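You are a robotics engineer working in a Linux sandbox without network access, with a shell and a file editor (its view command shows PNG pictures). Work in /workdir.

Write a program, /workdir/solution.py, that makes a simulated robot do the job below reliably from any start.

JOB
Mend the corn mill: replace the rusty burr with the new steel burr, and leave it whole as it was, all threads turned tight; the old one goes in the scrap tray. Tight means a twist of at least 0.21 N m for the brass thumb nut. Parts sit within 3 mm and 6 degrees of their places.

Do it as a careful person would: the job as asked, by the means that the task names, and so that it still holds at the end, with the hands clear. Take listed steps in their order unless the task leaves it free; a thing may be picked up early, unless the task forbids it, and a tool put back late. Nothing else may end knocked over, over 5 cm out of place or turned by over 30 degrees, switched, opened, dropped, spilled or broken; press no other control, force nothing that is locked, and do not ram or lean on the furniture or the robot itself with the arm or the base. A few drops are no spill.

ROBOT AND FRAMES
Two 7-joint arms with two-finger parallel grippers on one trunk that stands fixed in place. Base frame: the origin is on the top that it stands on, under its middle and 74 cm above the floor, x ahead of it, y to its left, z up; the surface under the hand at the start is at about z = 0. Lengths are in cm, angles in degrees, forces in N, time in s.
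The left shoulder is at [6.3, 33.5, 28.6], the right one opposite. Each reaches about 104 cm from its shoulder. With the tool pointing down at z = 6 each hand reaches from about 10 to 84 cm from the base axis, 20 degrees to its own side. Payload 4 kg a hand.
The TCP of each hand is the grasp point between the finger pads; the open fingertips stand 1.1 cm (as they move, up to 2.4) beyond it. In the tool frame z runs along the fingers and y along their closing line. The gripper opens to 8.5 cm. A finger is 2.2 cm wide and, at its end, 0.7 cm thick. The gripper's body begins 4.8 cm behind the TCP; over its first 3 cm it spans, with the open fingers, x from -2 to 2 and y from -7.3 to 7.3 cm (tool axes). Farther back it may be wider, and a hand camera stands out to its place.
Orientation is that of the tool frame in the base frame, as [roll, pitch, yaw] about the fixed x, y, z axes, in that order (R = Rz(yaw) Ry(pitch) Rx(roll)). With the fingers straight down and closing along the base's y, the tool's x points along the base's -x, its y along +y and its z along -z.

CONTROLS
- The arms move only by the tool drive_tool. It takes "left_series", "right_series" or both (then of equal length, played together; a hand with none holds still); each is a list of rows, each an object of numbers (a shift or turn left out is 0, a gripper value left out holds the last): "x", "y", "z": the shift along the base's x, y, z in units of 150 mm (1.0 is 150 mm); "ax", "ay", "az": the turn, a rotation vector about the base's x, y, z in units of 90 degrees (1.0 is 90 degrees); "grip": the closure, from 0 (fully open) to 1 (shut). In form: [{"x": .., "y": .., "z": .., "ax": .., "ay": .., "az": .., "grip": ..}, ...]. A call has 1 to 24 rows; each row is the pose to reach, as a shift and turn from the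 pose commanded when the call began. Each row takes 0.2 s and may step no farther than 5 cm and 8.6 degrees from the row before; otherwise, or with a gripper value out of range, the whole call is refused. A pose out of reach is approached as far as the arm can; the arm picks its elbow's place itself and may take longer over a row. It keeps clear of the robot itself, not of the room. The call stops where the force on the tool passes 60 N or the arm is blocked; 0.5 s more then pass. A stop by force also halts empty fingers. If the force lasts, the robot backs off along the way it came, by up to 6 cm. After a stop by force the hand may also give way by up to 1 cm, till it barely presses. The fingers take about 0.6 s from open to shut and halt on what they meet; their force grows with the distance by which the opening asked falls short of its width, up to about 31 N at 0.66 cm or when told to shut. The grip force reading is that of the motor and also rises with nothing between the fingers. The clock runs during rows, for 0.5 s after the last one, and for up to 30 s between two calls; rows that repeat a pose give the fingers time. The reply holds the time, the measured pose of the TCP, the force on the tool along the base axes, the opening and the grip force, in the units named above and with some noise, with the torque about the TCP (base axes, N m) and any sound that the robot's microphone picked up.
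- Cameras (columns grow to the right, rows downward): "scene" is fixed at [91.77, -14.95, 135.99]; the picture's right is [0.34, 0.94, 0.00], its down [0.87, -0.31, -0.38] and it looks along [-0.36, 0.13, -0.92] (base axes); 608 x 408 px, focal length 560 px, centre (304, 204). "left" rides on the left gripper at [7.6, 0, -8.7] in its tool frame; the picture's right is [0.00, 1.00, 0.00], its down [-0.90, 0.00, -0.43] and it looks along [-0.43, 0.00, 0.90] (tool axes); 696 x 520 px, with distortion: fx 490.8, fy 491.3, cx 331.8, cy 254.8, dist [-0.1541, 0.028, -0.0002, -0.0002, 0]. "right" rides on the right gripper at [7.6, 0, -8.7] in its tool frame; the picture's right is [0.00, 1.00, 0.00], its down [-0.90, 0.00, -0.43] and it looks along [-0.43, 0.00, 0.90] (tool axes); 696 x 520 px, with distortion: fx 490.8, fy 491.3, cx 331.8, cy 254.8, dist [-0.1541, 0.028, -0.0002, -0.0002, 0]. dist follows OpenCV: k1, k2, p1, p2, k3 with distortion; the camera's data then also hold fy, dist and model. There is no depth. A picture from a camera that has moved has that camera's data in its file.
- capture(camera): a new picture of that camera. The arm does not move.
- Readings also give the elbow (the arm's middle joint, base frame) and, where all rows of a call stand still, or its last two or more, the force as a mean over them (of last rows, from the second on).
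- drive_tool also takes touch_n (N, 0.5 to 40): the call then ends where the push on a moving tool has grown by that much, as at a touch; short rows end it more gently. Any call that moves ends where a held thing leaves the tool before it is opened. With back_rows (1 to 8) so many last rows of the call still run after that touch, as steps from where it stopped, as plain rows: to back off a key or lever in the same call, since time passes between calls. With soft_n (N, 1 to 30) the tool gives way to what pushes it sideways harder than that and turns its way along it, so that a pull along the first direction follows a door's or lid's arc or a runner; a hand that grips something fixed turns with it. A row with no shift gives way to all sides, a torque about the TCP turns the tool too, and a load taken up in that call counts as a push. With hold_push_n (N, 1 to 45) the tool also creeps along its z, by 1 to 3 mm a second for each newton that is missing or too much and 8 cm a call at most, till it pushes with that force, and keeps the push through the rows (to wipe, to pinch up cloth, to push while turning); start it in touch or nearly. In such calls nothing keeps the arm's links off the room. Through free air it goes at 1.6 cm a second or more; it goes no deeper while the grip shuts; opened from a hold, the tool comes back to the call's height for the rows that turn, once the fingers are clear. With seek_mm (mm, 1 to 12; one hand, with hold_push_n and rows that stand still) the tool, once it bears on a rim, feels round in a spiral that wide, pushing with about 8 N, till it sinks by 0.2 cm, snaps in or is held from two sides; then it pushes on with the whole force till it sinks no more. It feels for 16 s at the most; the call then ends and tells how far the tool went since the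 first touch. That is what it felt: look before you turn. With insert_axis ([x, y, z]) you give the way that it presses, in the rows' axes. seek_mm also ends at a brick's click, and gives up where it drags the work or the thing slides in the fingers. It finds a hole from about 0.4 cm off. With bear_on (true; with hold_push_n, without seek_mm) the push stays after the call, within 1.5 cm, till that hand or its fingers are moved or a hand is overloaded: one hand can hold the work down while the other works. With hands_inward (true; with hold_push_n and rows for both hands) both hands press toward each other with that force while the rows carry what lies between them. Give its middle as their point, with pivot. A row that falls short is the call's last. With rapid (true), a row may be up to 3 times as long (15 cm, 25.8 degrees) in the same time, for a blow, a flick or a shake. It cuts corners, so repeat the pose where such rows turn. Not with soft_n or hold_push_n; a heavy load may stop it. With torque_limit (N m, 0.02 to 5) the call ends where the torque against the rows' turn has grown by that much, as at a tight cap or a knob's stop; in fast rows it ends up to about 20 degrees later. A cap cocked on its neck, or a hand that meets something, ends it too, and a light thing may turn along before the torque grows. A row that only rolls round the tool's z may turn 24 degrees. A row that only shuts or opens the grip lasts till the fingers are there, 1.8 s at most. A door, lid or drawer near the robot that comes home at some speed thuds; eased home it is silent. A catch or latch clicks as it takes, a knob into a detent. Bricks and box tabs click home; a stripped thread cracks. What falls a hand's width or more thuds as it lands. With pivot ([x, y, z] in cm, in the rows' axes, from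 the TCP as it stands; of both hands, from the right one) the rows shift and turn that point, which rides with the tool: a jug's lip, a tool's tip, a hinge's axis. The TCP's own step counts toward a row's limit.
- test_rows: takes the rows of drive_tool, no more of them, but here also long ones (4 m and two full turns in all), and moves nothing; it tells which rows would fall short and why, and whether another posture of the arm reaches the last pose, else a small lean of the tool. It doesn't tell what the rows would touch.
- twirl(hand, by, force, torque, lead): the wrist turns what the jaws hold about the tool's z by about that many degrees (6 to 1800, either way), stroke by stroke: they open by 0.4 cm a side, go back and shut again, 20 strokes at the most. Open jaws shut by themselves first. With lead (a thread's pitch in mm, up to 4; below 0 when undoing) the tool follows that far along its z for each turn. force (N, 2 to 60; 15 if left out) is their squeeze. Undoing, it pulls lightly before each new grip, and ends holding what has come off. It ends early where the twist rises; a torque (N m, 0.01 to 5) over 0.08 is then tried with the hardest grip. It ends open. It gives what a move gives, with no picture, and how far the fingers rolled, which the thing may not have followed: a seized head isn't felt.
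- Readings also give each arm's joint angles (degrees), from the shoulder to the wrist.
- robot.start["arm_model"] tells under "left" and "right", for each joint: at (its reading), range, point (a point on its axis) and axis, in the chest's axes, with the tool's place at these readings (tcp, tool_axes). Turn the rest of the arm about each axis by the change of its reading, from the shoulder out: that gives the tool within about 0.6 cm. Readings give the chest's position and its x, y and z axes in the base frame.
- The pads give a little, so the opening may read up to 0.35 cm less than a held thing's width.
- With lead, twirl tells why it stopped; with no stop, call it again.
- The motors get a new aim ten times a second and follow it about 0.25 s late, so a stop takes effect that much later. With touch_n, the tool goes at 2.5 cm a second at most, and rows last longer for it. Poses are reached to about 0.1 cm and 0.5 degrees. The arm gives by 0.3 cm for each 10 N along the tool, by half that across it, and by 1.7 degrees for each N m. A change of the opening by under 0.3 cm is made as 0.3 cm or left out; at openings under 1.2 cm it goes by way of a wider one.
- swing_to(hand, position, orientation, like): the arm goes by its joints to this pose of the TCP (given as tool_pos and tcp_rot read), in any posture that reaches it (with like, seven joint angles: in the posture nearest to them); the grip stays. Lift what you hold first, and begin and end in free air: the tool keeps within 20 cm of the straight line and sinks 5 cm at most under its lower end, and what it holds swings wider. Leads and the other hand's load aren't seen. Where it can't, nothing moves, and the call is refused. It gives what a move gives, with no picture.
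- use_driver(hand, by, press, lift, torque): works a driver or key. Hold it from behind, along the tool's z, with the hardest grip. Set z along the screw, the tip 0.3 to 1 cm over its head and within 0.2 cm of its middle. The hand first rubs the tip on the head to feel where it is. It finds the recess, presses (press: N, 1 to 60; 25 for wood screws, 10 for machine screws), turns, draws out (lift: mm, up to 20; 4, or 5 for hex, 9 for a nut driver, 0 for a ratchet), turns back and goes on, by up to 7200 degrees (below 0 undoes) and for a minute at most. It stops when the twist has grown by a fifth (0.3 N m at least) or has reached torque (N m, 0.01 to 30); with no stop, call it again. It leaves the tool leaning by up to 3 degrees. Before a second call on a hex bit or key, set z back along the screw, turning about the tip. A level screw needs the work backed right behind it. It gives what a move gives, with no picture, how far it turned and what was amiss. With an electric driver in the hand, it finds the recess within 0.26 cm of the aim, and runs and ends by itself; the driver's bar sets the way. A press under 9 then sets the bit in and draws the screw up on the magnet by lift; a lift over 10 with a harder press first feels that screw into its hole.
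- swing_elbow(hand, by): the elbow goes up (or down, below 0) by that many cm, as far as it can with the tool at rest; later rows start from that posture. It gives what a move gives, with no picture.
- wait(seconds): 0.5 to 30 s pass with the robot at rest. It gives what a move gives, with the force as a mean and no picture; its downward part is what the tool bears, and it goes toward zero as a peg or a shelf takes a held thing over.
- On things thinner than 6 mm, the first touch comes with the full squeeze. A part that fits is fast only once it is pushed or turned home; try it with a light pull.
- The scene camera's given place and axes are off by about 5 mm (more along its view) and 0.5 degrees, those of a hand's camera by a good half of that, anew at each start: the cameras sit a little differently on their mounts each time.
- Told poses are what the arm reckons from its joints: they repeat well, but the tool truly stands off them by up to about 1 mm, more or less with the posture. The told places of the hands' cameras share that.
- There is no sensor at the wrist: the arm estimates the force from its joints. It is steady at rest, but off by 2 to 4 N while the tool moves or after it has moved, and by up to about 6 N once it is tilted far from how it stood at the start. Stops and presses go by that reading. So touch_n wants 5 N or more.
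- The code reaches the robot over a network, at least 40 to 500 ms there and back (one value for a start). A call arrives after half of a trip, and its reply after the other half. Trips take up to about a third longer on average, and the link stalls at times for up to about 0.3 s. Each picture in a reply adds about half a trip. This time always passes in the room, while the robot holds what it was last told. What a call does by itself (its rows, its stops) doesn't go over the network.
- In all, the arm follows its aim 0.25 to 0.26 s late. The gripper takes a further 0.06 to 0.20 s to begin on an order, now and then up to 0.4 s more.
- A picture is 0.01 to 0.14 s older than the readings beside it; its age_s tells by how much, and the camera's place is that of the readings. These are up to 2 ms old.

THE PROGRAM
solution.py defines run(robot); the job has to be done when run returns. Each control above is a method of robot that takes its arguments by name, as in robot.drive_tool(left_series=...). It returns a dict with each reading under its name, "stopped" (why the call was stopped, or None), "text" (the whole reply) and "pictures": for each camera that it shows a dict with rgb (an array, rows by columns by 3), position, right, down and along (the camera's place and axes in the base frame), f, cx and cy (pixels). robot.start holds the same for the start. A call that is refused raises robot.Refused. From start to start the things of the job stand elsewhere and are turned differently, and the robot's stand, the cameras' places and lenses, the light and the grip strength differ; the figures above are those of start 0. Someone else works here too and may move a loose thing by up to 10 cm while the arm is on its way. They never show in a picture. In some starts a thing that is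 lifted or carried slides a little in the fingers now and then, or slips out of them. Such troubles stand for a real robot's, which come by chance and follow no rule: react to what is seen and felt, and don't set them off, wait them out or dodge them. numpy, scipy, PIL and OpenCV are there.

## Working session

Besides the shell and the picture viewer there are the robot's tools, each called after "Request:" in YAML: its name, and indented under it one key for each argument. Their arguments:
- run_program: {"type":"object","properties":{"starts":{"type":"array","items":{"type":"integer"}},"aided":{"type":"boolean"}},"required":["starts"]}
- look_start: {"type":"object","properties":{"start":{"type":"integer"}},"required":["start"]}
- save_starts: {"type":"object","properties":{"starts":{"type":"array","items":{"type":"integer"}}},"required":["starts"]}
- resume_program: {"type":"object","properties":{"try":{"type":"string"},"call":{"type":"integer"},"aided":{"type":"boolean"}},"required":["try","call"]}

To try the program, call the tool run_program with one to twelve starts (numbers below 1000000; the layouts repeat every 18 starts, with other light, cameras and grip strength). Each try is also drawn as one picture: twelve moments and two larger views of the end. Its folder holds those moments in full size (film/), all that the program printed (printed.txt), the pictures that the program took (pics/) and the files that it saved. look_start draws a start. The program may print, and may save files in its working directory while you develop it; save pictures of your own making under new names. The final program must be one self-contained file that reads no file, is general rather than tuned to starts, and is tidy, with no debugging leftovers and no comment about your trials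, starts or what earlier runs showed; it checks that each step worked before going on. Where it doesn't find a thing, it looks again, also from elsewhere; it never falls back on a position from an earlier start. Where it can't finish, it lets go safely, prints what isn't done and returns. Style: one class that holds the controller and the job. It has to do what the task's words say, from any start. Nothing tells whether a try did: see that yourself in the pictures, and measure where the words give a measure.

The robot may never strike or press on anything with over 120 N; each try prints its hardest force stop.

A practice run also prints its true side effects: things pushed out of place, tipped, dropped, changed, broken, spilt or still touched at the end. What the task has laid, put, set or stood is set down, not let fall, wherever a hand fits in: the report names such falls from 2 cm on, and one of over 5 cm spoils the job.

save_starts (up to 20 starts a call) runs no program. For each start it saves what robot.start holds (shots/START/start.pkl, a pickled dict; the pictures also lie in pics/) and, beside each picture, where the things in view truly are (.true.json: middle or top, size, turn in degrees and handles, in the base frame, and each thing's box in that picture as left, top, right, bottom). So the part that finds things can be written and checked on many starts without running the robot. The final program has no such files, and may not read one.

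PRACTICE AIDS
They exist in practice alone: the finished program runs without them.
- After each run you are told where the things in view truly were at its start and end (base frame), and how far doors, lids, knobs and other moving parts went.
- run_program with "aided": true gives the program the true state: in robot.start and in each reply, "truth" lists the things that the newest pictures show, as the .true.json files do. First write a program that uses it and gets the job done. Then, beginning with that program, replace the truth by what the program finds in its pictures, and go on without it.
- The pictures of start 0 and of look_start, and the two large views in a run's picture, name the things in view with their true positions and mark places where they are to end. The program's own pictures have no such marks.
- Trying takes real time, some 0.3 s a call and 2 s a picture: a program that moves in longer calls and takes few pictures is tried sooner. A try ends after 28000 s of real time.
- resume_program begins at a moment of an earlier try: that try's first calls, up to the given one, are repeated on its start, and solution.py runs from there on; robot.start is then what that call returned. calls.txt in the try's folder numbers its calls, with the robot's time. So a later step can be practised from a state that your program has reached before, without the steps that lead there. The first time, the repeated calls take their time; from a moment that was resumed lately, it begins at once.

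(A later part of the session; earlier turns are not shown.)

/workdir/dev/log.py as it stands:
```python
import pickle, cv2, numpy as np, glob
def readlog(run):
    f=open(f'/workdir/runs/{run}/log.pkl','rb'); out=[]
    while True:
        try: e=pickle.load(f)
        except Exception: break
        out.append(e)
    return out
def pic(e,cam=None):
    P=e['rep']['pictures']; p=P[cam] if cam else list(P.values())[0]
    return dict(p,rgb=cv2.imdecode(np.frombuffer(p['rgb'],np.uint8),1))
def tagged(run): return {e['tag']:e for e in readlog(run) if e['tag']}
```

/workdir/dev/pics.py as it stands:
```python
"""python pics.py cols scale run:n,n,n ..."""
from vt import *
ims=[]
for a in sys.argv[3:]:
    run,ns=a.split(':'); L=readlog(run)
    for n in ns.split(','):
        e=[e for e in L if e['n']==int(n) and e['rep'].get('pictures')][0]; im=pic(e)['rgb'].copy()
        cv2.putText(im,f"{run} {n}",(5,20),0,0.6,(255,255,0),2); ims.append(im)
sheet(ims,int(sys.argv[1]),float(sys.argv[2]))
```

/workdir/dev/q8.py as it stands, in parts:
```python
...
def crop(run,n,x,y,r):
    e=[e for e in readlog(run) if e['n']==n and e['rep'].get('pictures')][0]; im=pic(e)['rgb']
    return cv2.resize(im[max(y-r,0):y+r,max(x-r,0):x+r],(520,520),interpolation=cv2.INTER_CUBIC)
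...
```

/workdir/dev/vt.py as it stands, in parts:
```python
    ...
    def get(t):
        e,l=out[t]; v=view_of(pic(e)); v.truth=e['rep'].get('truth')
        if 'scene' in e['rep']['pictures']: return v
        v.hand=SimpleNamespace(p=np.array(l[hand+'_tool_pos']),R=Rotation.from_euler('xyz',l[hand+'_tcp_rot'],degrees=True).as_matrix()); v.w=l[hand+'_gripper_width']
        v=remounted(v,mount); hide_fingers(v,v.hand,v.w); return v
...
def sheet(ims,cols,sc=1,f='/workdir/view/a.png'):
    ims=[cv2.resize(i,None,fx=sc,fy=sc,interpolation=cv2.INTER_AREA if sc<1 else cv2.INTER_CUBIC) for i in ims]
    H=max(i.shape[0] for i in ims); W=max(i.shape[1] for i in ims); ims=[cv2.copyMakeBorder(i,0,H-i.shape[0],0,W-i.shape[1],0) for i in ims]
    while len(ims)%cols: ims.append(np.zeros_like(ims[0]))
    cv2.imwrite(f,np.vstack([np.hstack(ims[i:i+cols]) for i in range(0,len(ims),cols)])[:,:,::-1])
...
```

View /workdir/view/b1.png

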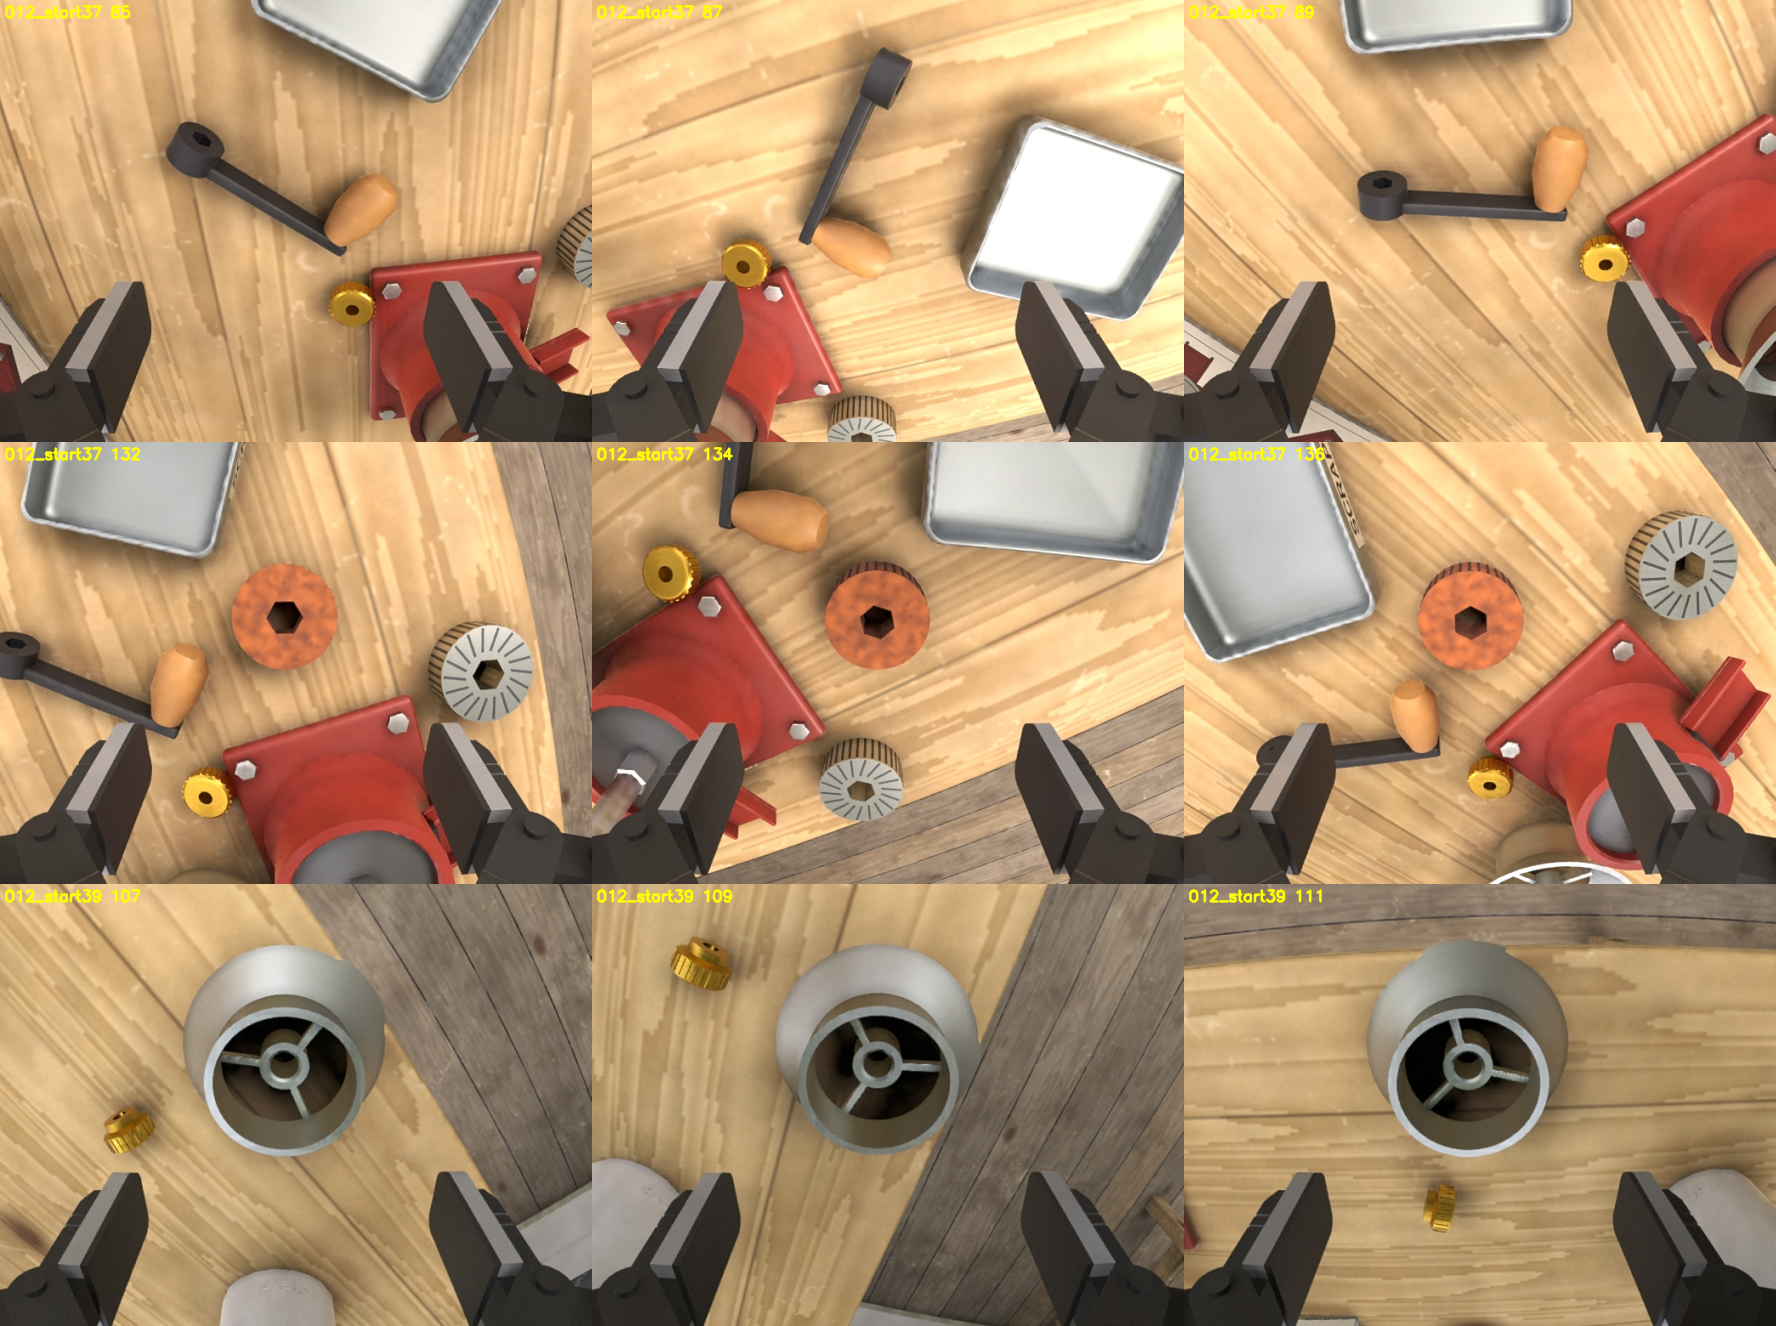

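View /workdir/view/b2.png

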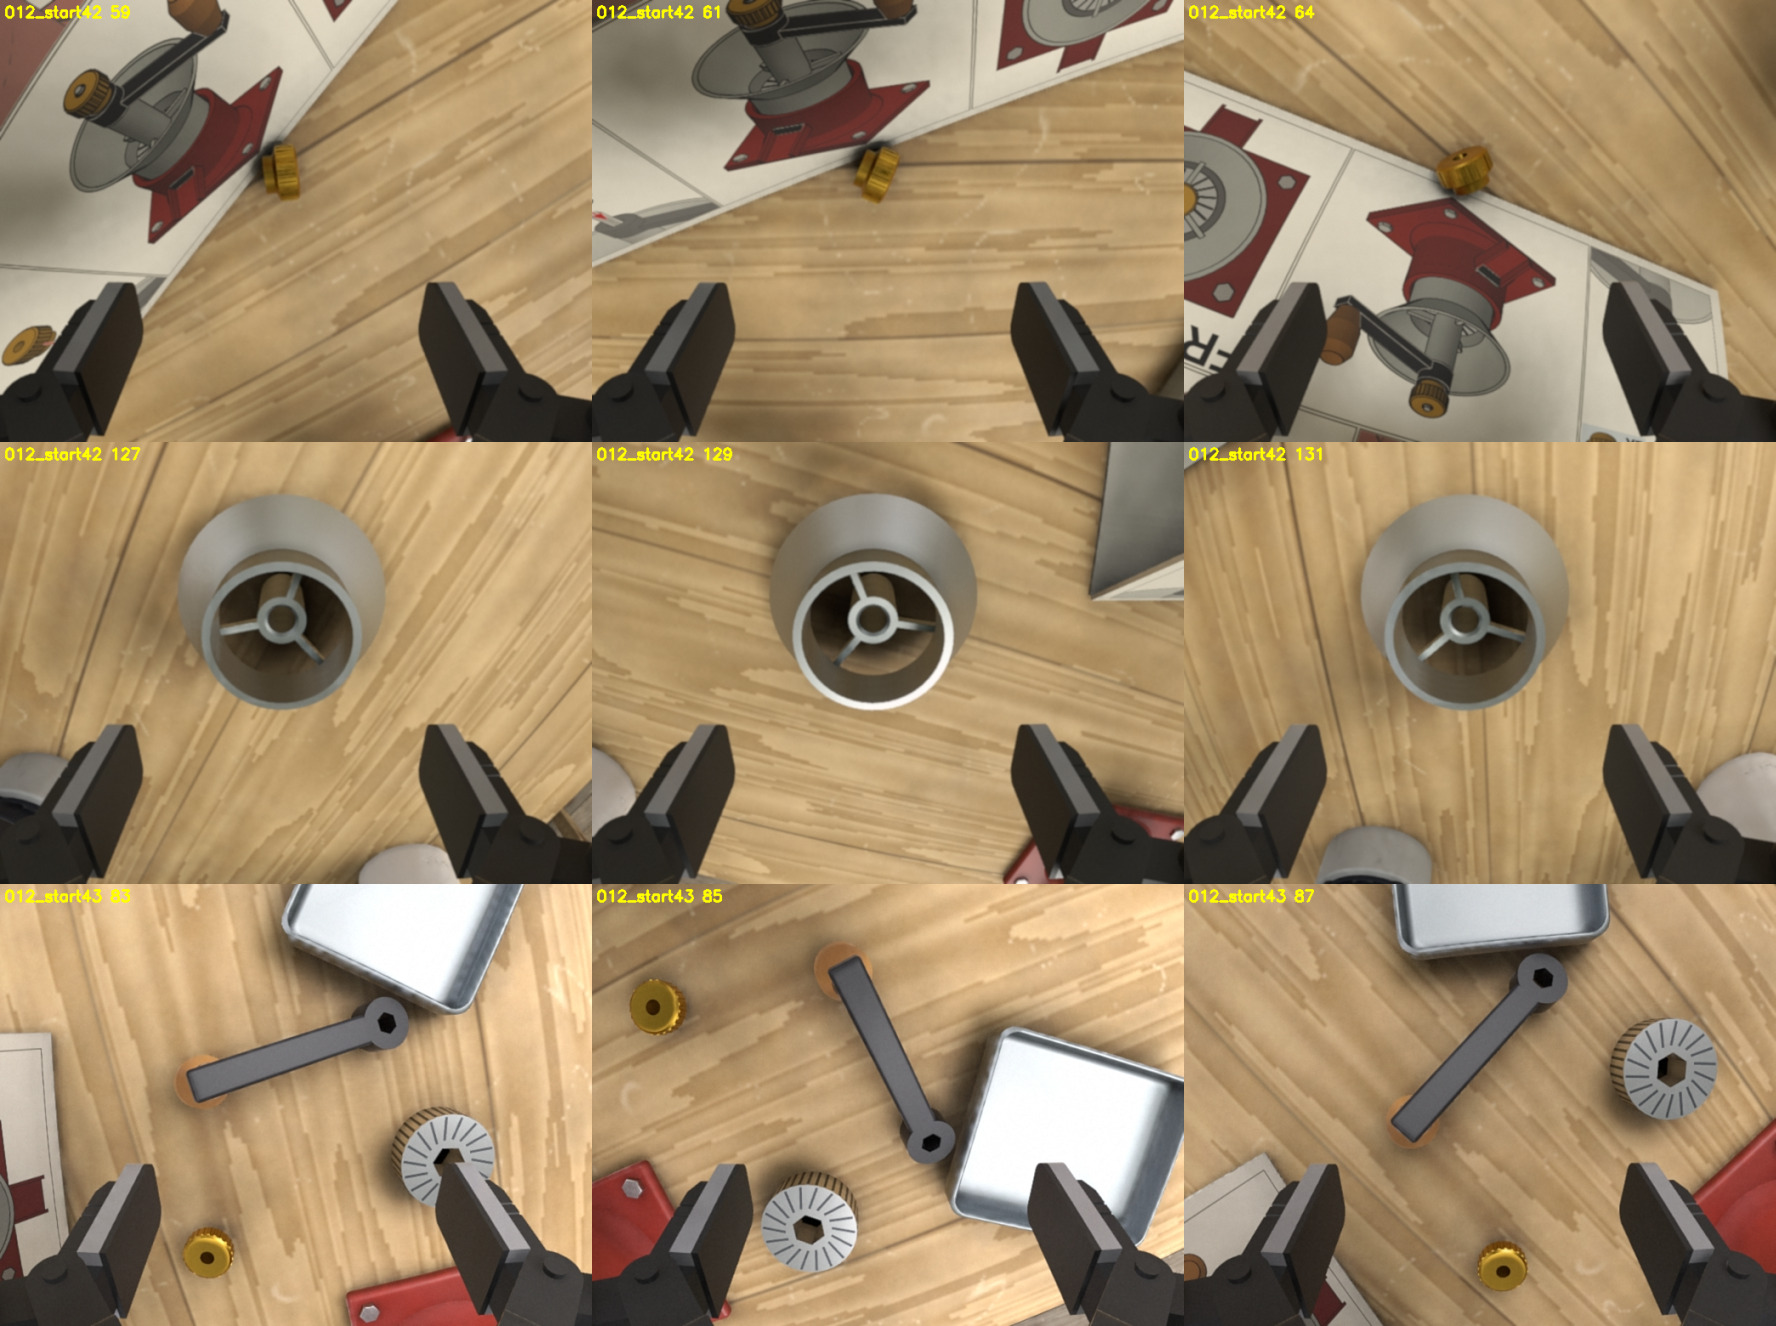

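View /workdir/view/b3.png

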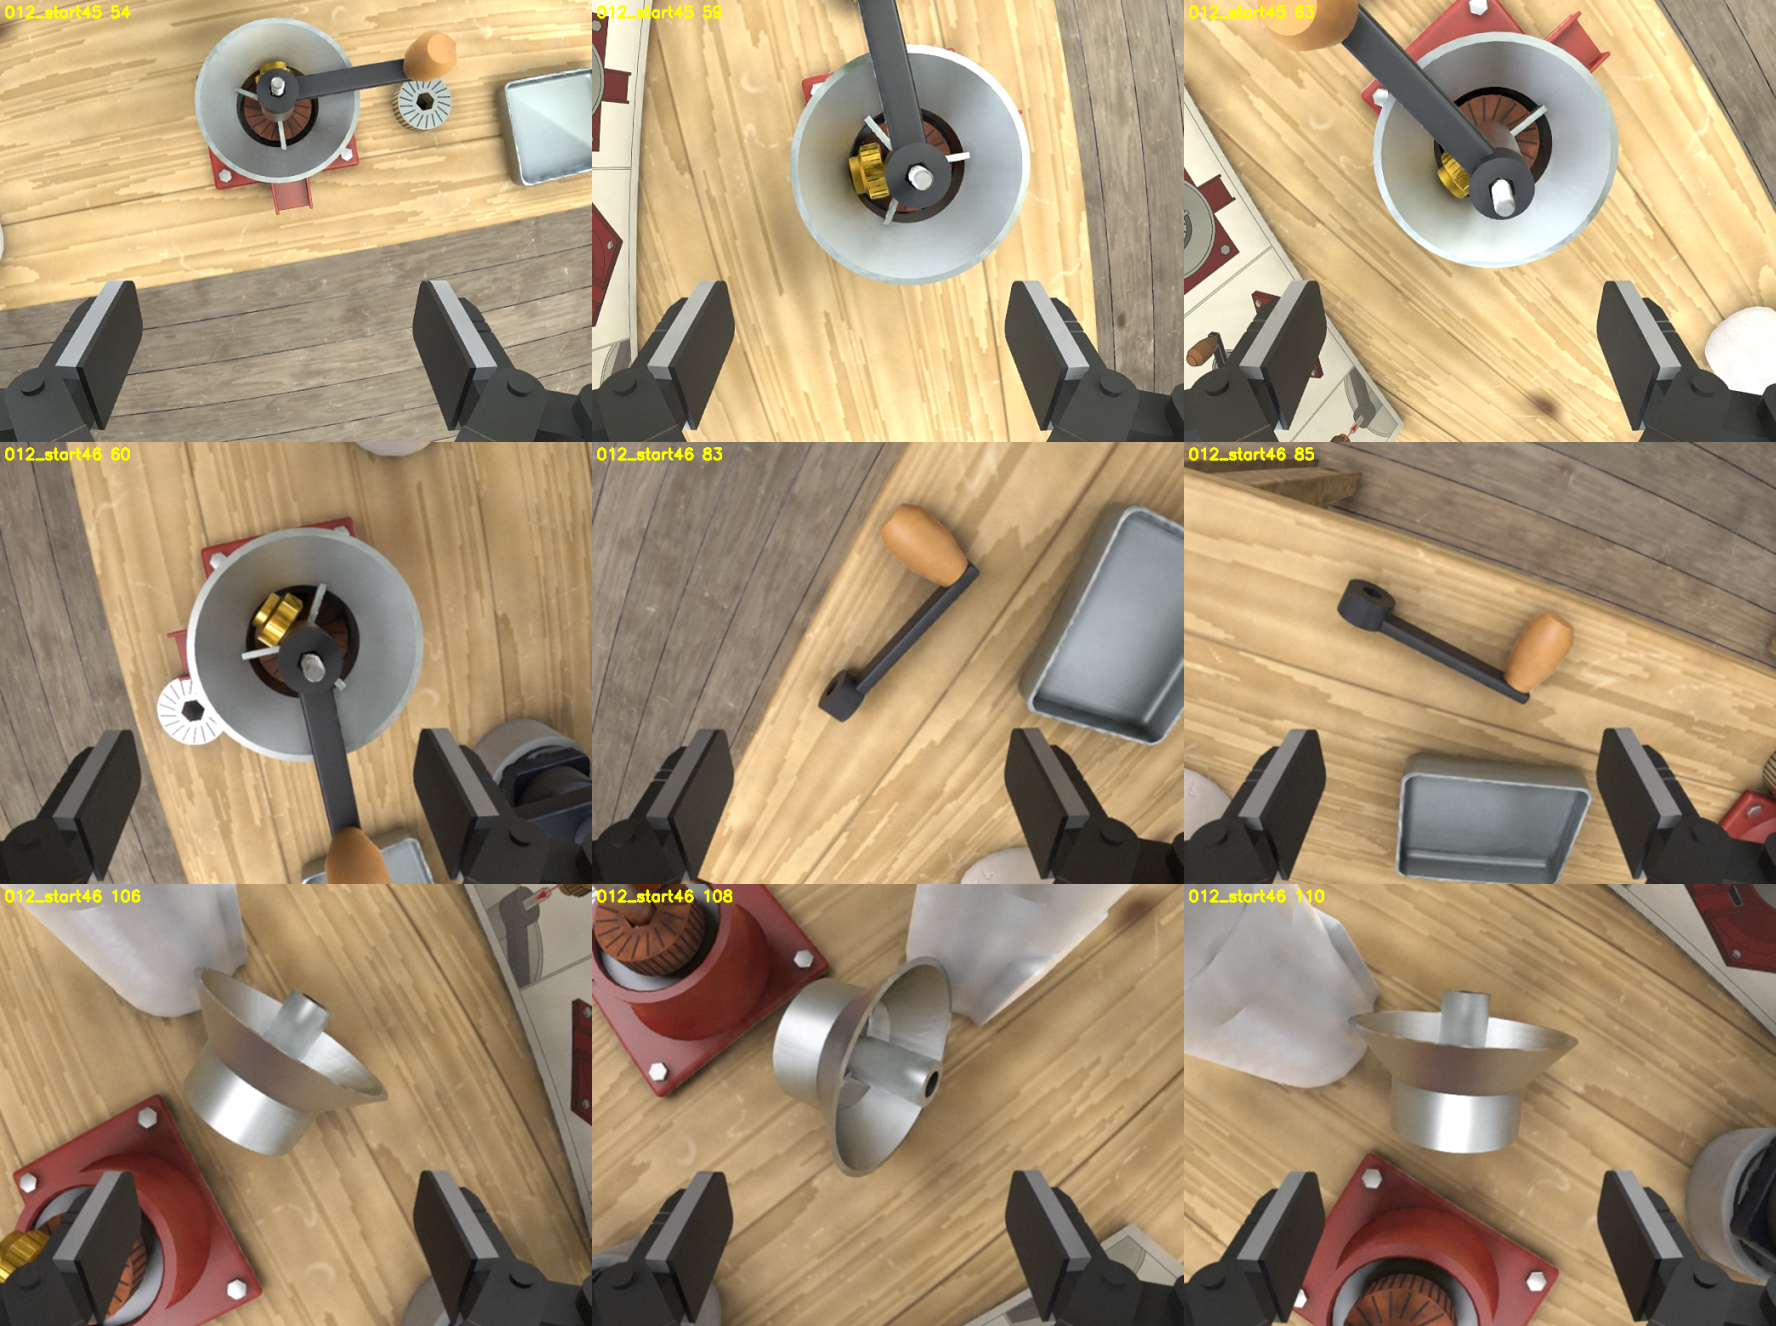

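```bash
cd /workdir; for d in runs/010_* runs/011_*; do n=$(grep -c "slipped" $d/trace.txt); echo "== $d slips $n  $(tail -2 $d/printed.txt | head -1 | cut -c1-80)"; grep -B3 "slipped out" $d/trace.txt | grep -v "fit \|PIC\|^--" | sed -E 's/ F-?[0-9].* w/ w/; s/ J[-0-9 ]+ e[0-9]+//' | cut -c1-190; done
```

```text
== runs/010_start0 slips 0  t595 1.1 -102.0 16.5 43.0  ['fingers rolled: 180.0', 'strokes: 3']
== runs/010_start1 slips 1  t526 1.1 87.0 16.5 -4.0  ['fingers rolled: 180.0', 'strokes: 2']
102 t183 scrap.take.lift.move:rusty_burr  [42.81 -26.65 16.36 | -70 32.7 0.6] w1.32 stopped in row 6 (right hand): the held thing left the tool; the commanded pose is now the measured one 
!!! Trouble: the rusty burr has slipped out of the fingers
== runs/010_start10 slips 1  t359 1.1 -63.0 0.9 90.0  ['fingers rolled: 180.0', 'strokes: 2']
67 t160 lay_aside.take.lift.move:crank  [17.08 -14.19 21.32 | -90 -0.0 0.0] w0.0 stopped in row 4 (left hand): the held thing left the tool; the commanded pose is now the measured one 
!!! Trouble: the crank has slipped out of the fingers
== runs/010_start12 slips 0  t611 1.1 62.0 16.5 -3.0  ['fingers rolled: 180.0', 'strokes: 3']
== runs/010_start13 slips 0  t629 1.1 -74.0 16.5 87.0  ['fingers rolled: 180.0', 'strokes: 3']
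== runs/010_start16 slips 1  t591 1.1 -79.0 16.5 89.0  ['fingers rolled: 180.0', 'strokes: 5']
67 t163 lay_aside.take.lift.move:crank  [17.05 -4.25 21.36 | -89 -0.3 -0.1] w0.0 stopped in row 4 (left hand): the held thing left the tool; the commanded pose is now the measured one 
!!! Trouble: the crank has slipped out of the fingers
== runs/010_start2 slips 0  t551 1.1 -107.0 16.5 43.0  ['fingers rolled: 180.0', 'strokes: 2']
== runs/010_start3 slips 0  t578 1.1 141.0 16.5 43.0  ['fingers rolled: 180.0', 'strokes: 5']
== runs/010_start4 slips 0  t511 1.1 167.0 16.5 -2.0  ['fingers rolled: 180.0', 'strokes: 3']
== runs/010_start6 slips 0  t580 1.1 167.0 16.5 -2.0  ['fingers rolled: 180.0', 'strokes: 3']
== runs/010_start7 slips 0  t596 1.1 132.0 16.5 -3.0  ['fingers rolled: 180.0', 'strokes: 3']
== runs/010_start9 slips 1  t600 1.1 -166.0 16.5 -2.0  ['fingers rolled: 180.0', 'strokes: 2']
156 t305 install.take.lift.move:crank  [54.39 -17.31 5.53 | 150 -0.1 -0.2] w0.0 stopped in row 2 (right hand): the held thing left the tool; the commanded pose is now the measured one 
!!! Trouble: the crank has slipped out of the fingers
== runs/011_start18 slips 0  t444 The mill is mended.
== runs/011_start19 slips 1  t507 The mill is mended.
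86 t192 lay_aside.take.lift.move:hopper  [42.86 -26.96 22.77 | 128 0.4 -0.1] w0.0 stopped in row 7 (right hand): the held thing left the tool; the commanded pose is now the measured one 
!!! Trouble: the hopper has slipped out of the fingers
== runs/011_start20 slips 0  t482 The mill is mended.
== runs/011_start21 slips 0  t453 The mill is mended.
== runs/011_start22 slips 1  t152 Not done: take the nut off, take the crank off, take the hopper off, put th
49 t124 undo_nut.move  [53.01 -27.05 20.00 | 158 0.1 -0.1] w3.01  
50 t125 undo_nut.lift.move  [52.97 -27.06 21.78 | 158 -0.0 -0.1] w3.01  
51 t128 lay_aside.carry.travel.move:nut  [66.45 -20.81 15.42 | 118 0.1 -0.3] w0.0 stopped in row 9 (right hand): the held thing left the tool; the commanded pose is now the measured one ['he
!!! Trouble: the nut has slipped out of the fingers
== runs/011_start23 slips 3  t494 The mill is mended.
122 t219 install.take.lift.move:steel_burr  [53.55 -36.34 6.13 | 108 32.9 -0.2] w5.52  
123 t221 install.carry.travel.move:steel_burr  [48.20 -31.94 17.93 | 99 33.1 -0.4] w0.0 stopped in row 4 (right hand): the held thing left the tool; the commanded pose is now the measured on
!!! Trouble: the steel burr has slipped out of the fingers
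195 t313 run_nut_down.install.take.lift.move:nut  [61.99 -28.17 5.87 | 45 -0.3 0.0] w0.0 stopped in row 2 (right hand): the held thing left the tool; the commanded pose is now the measured o
!!! Trouble: the nut has slipped out of the fingers
208 t329 run_nut_down.install.take.lift.move:nut  [62.09 -28.31 5.91 | 30 0.1 0.2] w0.0 stopped in row 2 (right hand): the held thing left the tool; the commanded pose is now the measured on
!!! Trouble: the nut has slipped out of the fingers
== runs/011_start26 slips 0  t520 The mill is mended.
== runs/011_start28 slips 2  t280 Not done: fit the hopper, fit the crank, screw the nut on, tighten the nut,
124 t210 install.lay_aside.take.lift.move:steel_burr  [26.14 -12.48 5.45 | 38 -0.0 -0.2] w5.51  
125 t211 install.lay_aside.carry.travel.move:steel_burr  [26.19 -12.49 6.34 | 38 -0.0 -0.2] w4.16 stopped in row 1 (left hand): the held thing left the tool; the commanded pose is now the me
!!! Trouble: the steel burr has slipped out of the fingers
140 t227 install.lay_aside.set_down.move:steel_burr  [21.92 -4.14 6.60 | 40 -0.1 0.6] w5.51  
141 t229 install.lay_aside.set_down.lower.move:steel_burr  [22.16 -4.31 4.59 | 40 -0.2 0.1] w0.0 stopped in row 5 (left hand): the held thing left the tool; the commanded pose is now the mea
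!!! Trouble: the steel burr has slipped out of the fingers
== runs/011_start29 slips 0  t474 The mill is mended.
== runs/011_start31 slips 2  t483 Not done: fit the hopper, fit the crank, screw the nut on, tighten the nut,
85 t169 lay_aside.take.lift.move:hopper  [16.96 -17.02 19.46 | -82 0.4 0.3] w0.77 stopped in row 6 (left hand): the held thing left the tool; the commanded pose is now the measured one 
!!! Trouble: the hopper has slipped out of the fingers
155 t254 install.take.lift.move:hopper  [0.02 -16.06 10.82 | -173 -0.1 -0.1] w2.4  
156 t256 install.carry.travel.move:hopper  [9.64 -16.65 26.41 | 170 0.2 0.1] w0.0 stopped in row 6 (left hand): the held thing left the tool; the commanded pose is now the measured one 
!!! Trouble: the hopper has slipped out of the fingers
== runs/011_start33 slips 0  t511 The mill is mended.
== runs/011_start34 slips 1  t546 The mill is mended.
169 t328 install.take.lift.move:crank  [2.39 -15.36 5.54 | 150 0.2 0.0] w0.0 stopped in row 2 (left hand): the held thing left the tool; the commanded pose is now the measured one 
!!! Trouble: the crank has slipped out of the fingers
```

```bash
cd /workdir/dev; cat q5.py; python q5.py 011 | cut -c1-420; grep -h "truly, at the end" ../runs/011_*/*.txt 2>/dev/null | head -2; ls ../runs/011_start18
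```

```text
from vt import *
import glob,os
for run in sorted(glob.glob('/workdir/runs/'+sys.argv[1]+'_*')):
    run=os.path.basename(run); L=readlog(run); o=[]; y0=None; prev=None
    for e in L:
        r=e['rep']
        if r.get('pictures') and r.get('truth'):
            T={t['name']:t for t in r['truth']}
            if 'mill crank' in T:
                t=T['mill crank']
                if y0 is None: y0=t['yaw']; c0=np.array(t['centre'])
                tag=e['tag'] or 'after'
                if any(k in tag for k in('install.gauge:crank','ease_on.home.gauge:crank','install.let_go.confirm:crank','install.ease_on.lower.gauge:crank','run_nut_down.reach','tighten','after','inspect.look')) or (tag.startswith('lay_aside.take.reach') and 'crank' in tag):
                    o.append(f"{tag.split('.')[0][:4]}.{tag.split('.')[-1][:4]} {wrap(t['yaw']-y0):.0f}")
                last=np.array(t['centre'])-c0
    print(run,' | '.join(o),last.round(2))
011_start18 lay_.conf 1 | lay_.conf 1 | inst.gaug 0 | inst.gaug 0 | inst.gaug 0 | inst.conf 0 | run_.conf 0 | run_.conf 0 | tigh.conf -1 | tigh.conf -1 | tigh.conf -2 | insp.look -2 [ 0.1 -0.1  0. ]
011_start19 lay_.conf 1 | lay_.conf 1 | inst.gaug 0 | inst.gaug 0 | inst.gaug 0 | inst.conf 0 | run_.conf 0 | run_.conf 0 | tigh.conf 0 | tigh.conf 0 | tigh.conf -1 | insp.look -1 [ 0.  -0.1  0. ]
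011_start20 lay_.conf 2 | lay_.conf 2 | inst.gaug 0 | inst.gaug 0 | inst.gaug 0 | inst.conf 0 | run_.conf 0 | run_.conf 0 | tigh.conf 0 | tigh.conf 0 | tigh.conf -2 | insp.look -2 [ 0.  -0.1  0. ]
011_start21 lay_.conf 1 | lay_.conf 1 | inst.gaug 0 | inst.gaug 0 | inst.gaug 0 | inst.conf 0 | run_.conf 0 | run_.conf 0 | tigh.conf -1 | tigh.conf -1 | tigh.conf -3 | insp.look -3 [ 0.1 -0.2  0. ]
011_start22  [0. 0. 0.]
011_start23 lay_.conf 1 | lay_.conf 1 | inst.gaug 0 | inst.gaug 0 | inst.gaug 0 | inst.conf 0 | run_.conf 0 | run_.conf 0 | tigh.conf 0 | tigh.conf 0 | tigh.conf -3 | insp.look -3 [ 0.  -0.2  0. ]
011_start26 lay_.conf 2 | lay_.conf 2 | inst.gaug 0 | inst.gaug 0 | inst.gaug 0 | inst.conf 0 | run_.conf 0 | run_.conf 0 | tigh.conf 0 | tigh.conf 0 | tigh.conf -1 | insp.look -1 [ 0.  -0.1  0. ]
011_start28 lay_.conf 1 | lay_.conf 1 [ 11.  13. -14.]
011_start29 lay_.conf 1 | lay_.conf 1 | inst.gaug -1 | inst.gaug 0 | inst.gaug 0 | inst.conf 0 | run_.conf 0 | run_.conf 0 | tigh.conf -1 | tigh.conf -1 | tigh.conf -2 | insp.look -2 [ 0.  -0.2  0. ]
011_start31 lay_.conf 2 | lay_.conf 2 [ 11.   7. -14.]
011_start33 lay_.conf 2 | lay_.conf 2 | inst.gaug 0 | inst.gaug 0 | inst.gaug 0 | inst.conf 0 | run_.conf 0 | run_.conf 0 | tigh.conf 0 | tigh.conf 0 | tigh.conf -2 | insp.look -2 [ 0.  -0.2  0. ]
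011_start34 lay_.conf 1 | lay_.conf 1 | inst.gaug 0 | inst.gaug 0 | inst.gaug 0 | inst.conf 0 | run_.conf 0 | run_.conf 0 | tigh.conf 0 | tigh.conf 0 | tigh.conf -2 | insp.look -2 [0.2 0.  0. ]
calls.txt
film
film.png
log.pkl
pics
printed.txt
solution.py
trace.txt
```

```bash
cd /workdir; grep -A1 ":crank" runs/011_start21/trace.txt | grep -A40 "install.carry" | sed -E 's/ J[-0-9 ]+ e[0-9]+//' | cut -c1-170 | head -32; grep -A3 "tighten_nut twirl" runs/011_start21/trace.txt | cut -c1-330
```

```text
164 t276 install.carry.travel.move:crank  [44.42 -0.84 21.34 | -135 -0.3 -0.1] F-1 0 -3 Mz0.16 w1.6  
165 PIC install.gauge:crank
      fit crank [42.43 -2.90 18.89] yaw 44.7 tilt 0.3 e0.74 c1.00 ERR -0.01 -0.04 -0.01 yaw -0.3 true tilt 0
166 t277 install.move:crank  [44.38 -0.82 20.76 | -135 -0.1 0.0] F-0 0 -3 Mz0.27 w1.6  
167 PIC install.gauge:crank
      fit crank [42.38 -2.83 18.32] yaw 45.2 tilt 0.1 e0.73 c1.00 ERR 0.05 -0.06 0.02 yaw 0.2 true tilt 0
168 t278 install.move:crank  [44.46 -0.88 20.31 | -135 -0.1 -0.1] F0 1 -2 Mz0.17 w1.6  
169 t281 install.ease_on.lower.move:crank  [44.47 -0.83 16.46 | -135 -0.1 -0.1] F0 2 0 Mz0.29 w1.6 stopped in row 8 (right hand): the force on the tool changed by as much
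170 PIC install.ease_on.lower.gauge:crank
      fit crank [42.47 -2.84 13.99] yaw 45.1 tilt 0.1 e0.64 c0.94 ERR 0.04 -0.08 -0.01 yaw 0.1 true tilt 0
171 t282 install.move:crank  [44.40 -0.79 16.43 | -134 -0.0 -0.1] F-1 3 0 Mz0.25 w1.6  
172 t283 install.let_go.jaws:crank  [44.41 -0.81 16.42 | -133 -0.0 -0.1] F-0 2 -0 Mz0.33 w3.23  
173 t284 install.let_go.move:crank  [44.40 -0.80 23.54 | -133 -0.1 -0.2] F-0 2 -1 Mz0.03 w3.23  
174 PIC install.let_go.confirm:crank
      fit crank [42.43 -2.87 14.05] yaw 44.9 tilt 4.2 e0.67 c1.00 ERR 0.04 -0.05 -0.09 yaw -0.1 true tilt 5
235 t434 tighten_nut twirl [42.42 -2.81 18.40 | -28 -0.2 -0.1] F2 0 -2 Mz0.07 w4.51 J68 34 46 93 -27 65 -43 e63 the twist at the wrist rose to the torque asked for ['fingers rolled: 359.0', 'strokes: 4']
236 t446 tighten_nut twirl [42.38 -2.79 18.36 | -28 -0.2 -0.1] F1 1 -1 Mz0.17 w4.51 J68 34 46 93 -26 64 -44 e63 the twist at the wrist rose to the torque asked for ['fingers rolled: 0.0', 'strokes: 2']
237 t447 tighten_nut.move  [42.34 -2.79 25.40 | -28 -0.2 0.0] F0 -0 -1 Mz0.01 w4.51 J69 29 47 86 -22 74 -48 e65  
238 PIC tighten_nut.confirm:nut
      fit nut [42.47 -2.89 15.85] yaw 0.0 tilt 1.2 e0.55 c1.00 ERR 0.07 -0.09 0.25 yaw 0.0 true tilt 0
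```

```bash
cd /workdir/dev; cat > crop.py <<'E'
"""python crop.py cols size zoom run:n:u:v ..."""
from vt import *
ims=[]; cache={}
for a in sys.argv[4:]:
    run,n,u,v=a.split(':'); L=cache.setdefault(run,None) or readlog(run); cache[run]=L
    e=[e for e in L if e['n']==int(n) and e['rep'].get('pictures')][0]; s=int(sys.argv[2])
    im=cv2.getRectSubPix(pic(e)['rgb'],(s,s),(float(u),float(v))); z=float(sys.argv[3]); ims.append(cv2.resize(im,None,fx=z,fy=z,interpolation=cv2.INTER_CUBIC))
sheet(ims,int(sys.argv[1]))
E
python pics.py 4 0.6 012_start41:59,61,64,86,88,91,113,116,136 012_start47:123,125 012_start38:$(grep -A12 "AT hopper" ../runs/012_start38/trace.txt | grep PIC | head -1 | cut -d' ' -f1) && cp ../view/a.png ../view/b1.png; python crop.py 4 110 3.6 012_start39:111:300:380 012_start39:109:128:92 012_start39:107:150:288 012_start42:61:335:205 && cp ../view/a.png ../view/b2.png; echo ok
```

```text
ok
```

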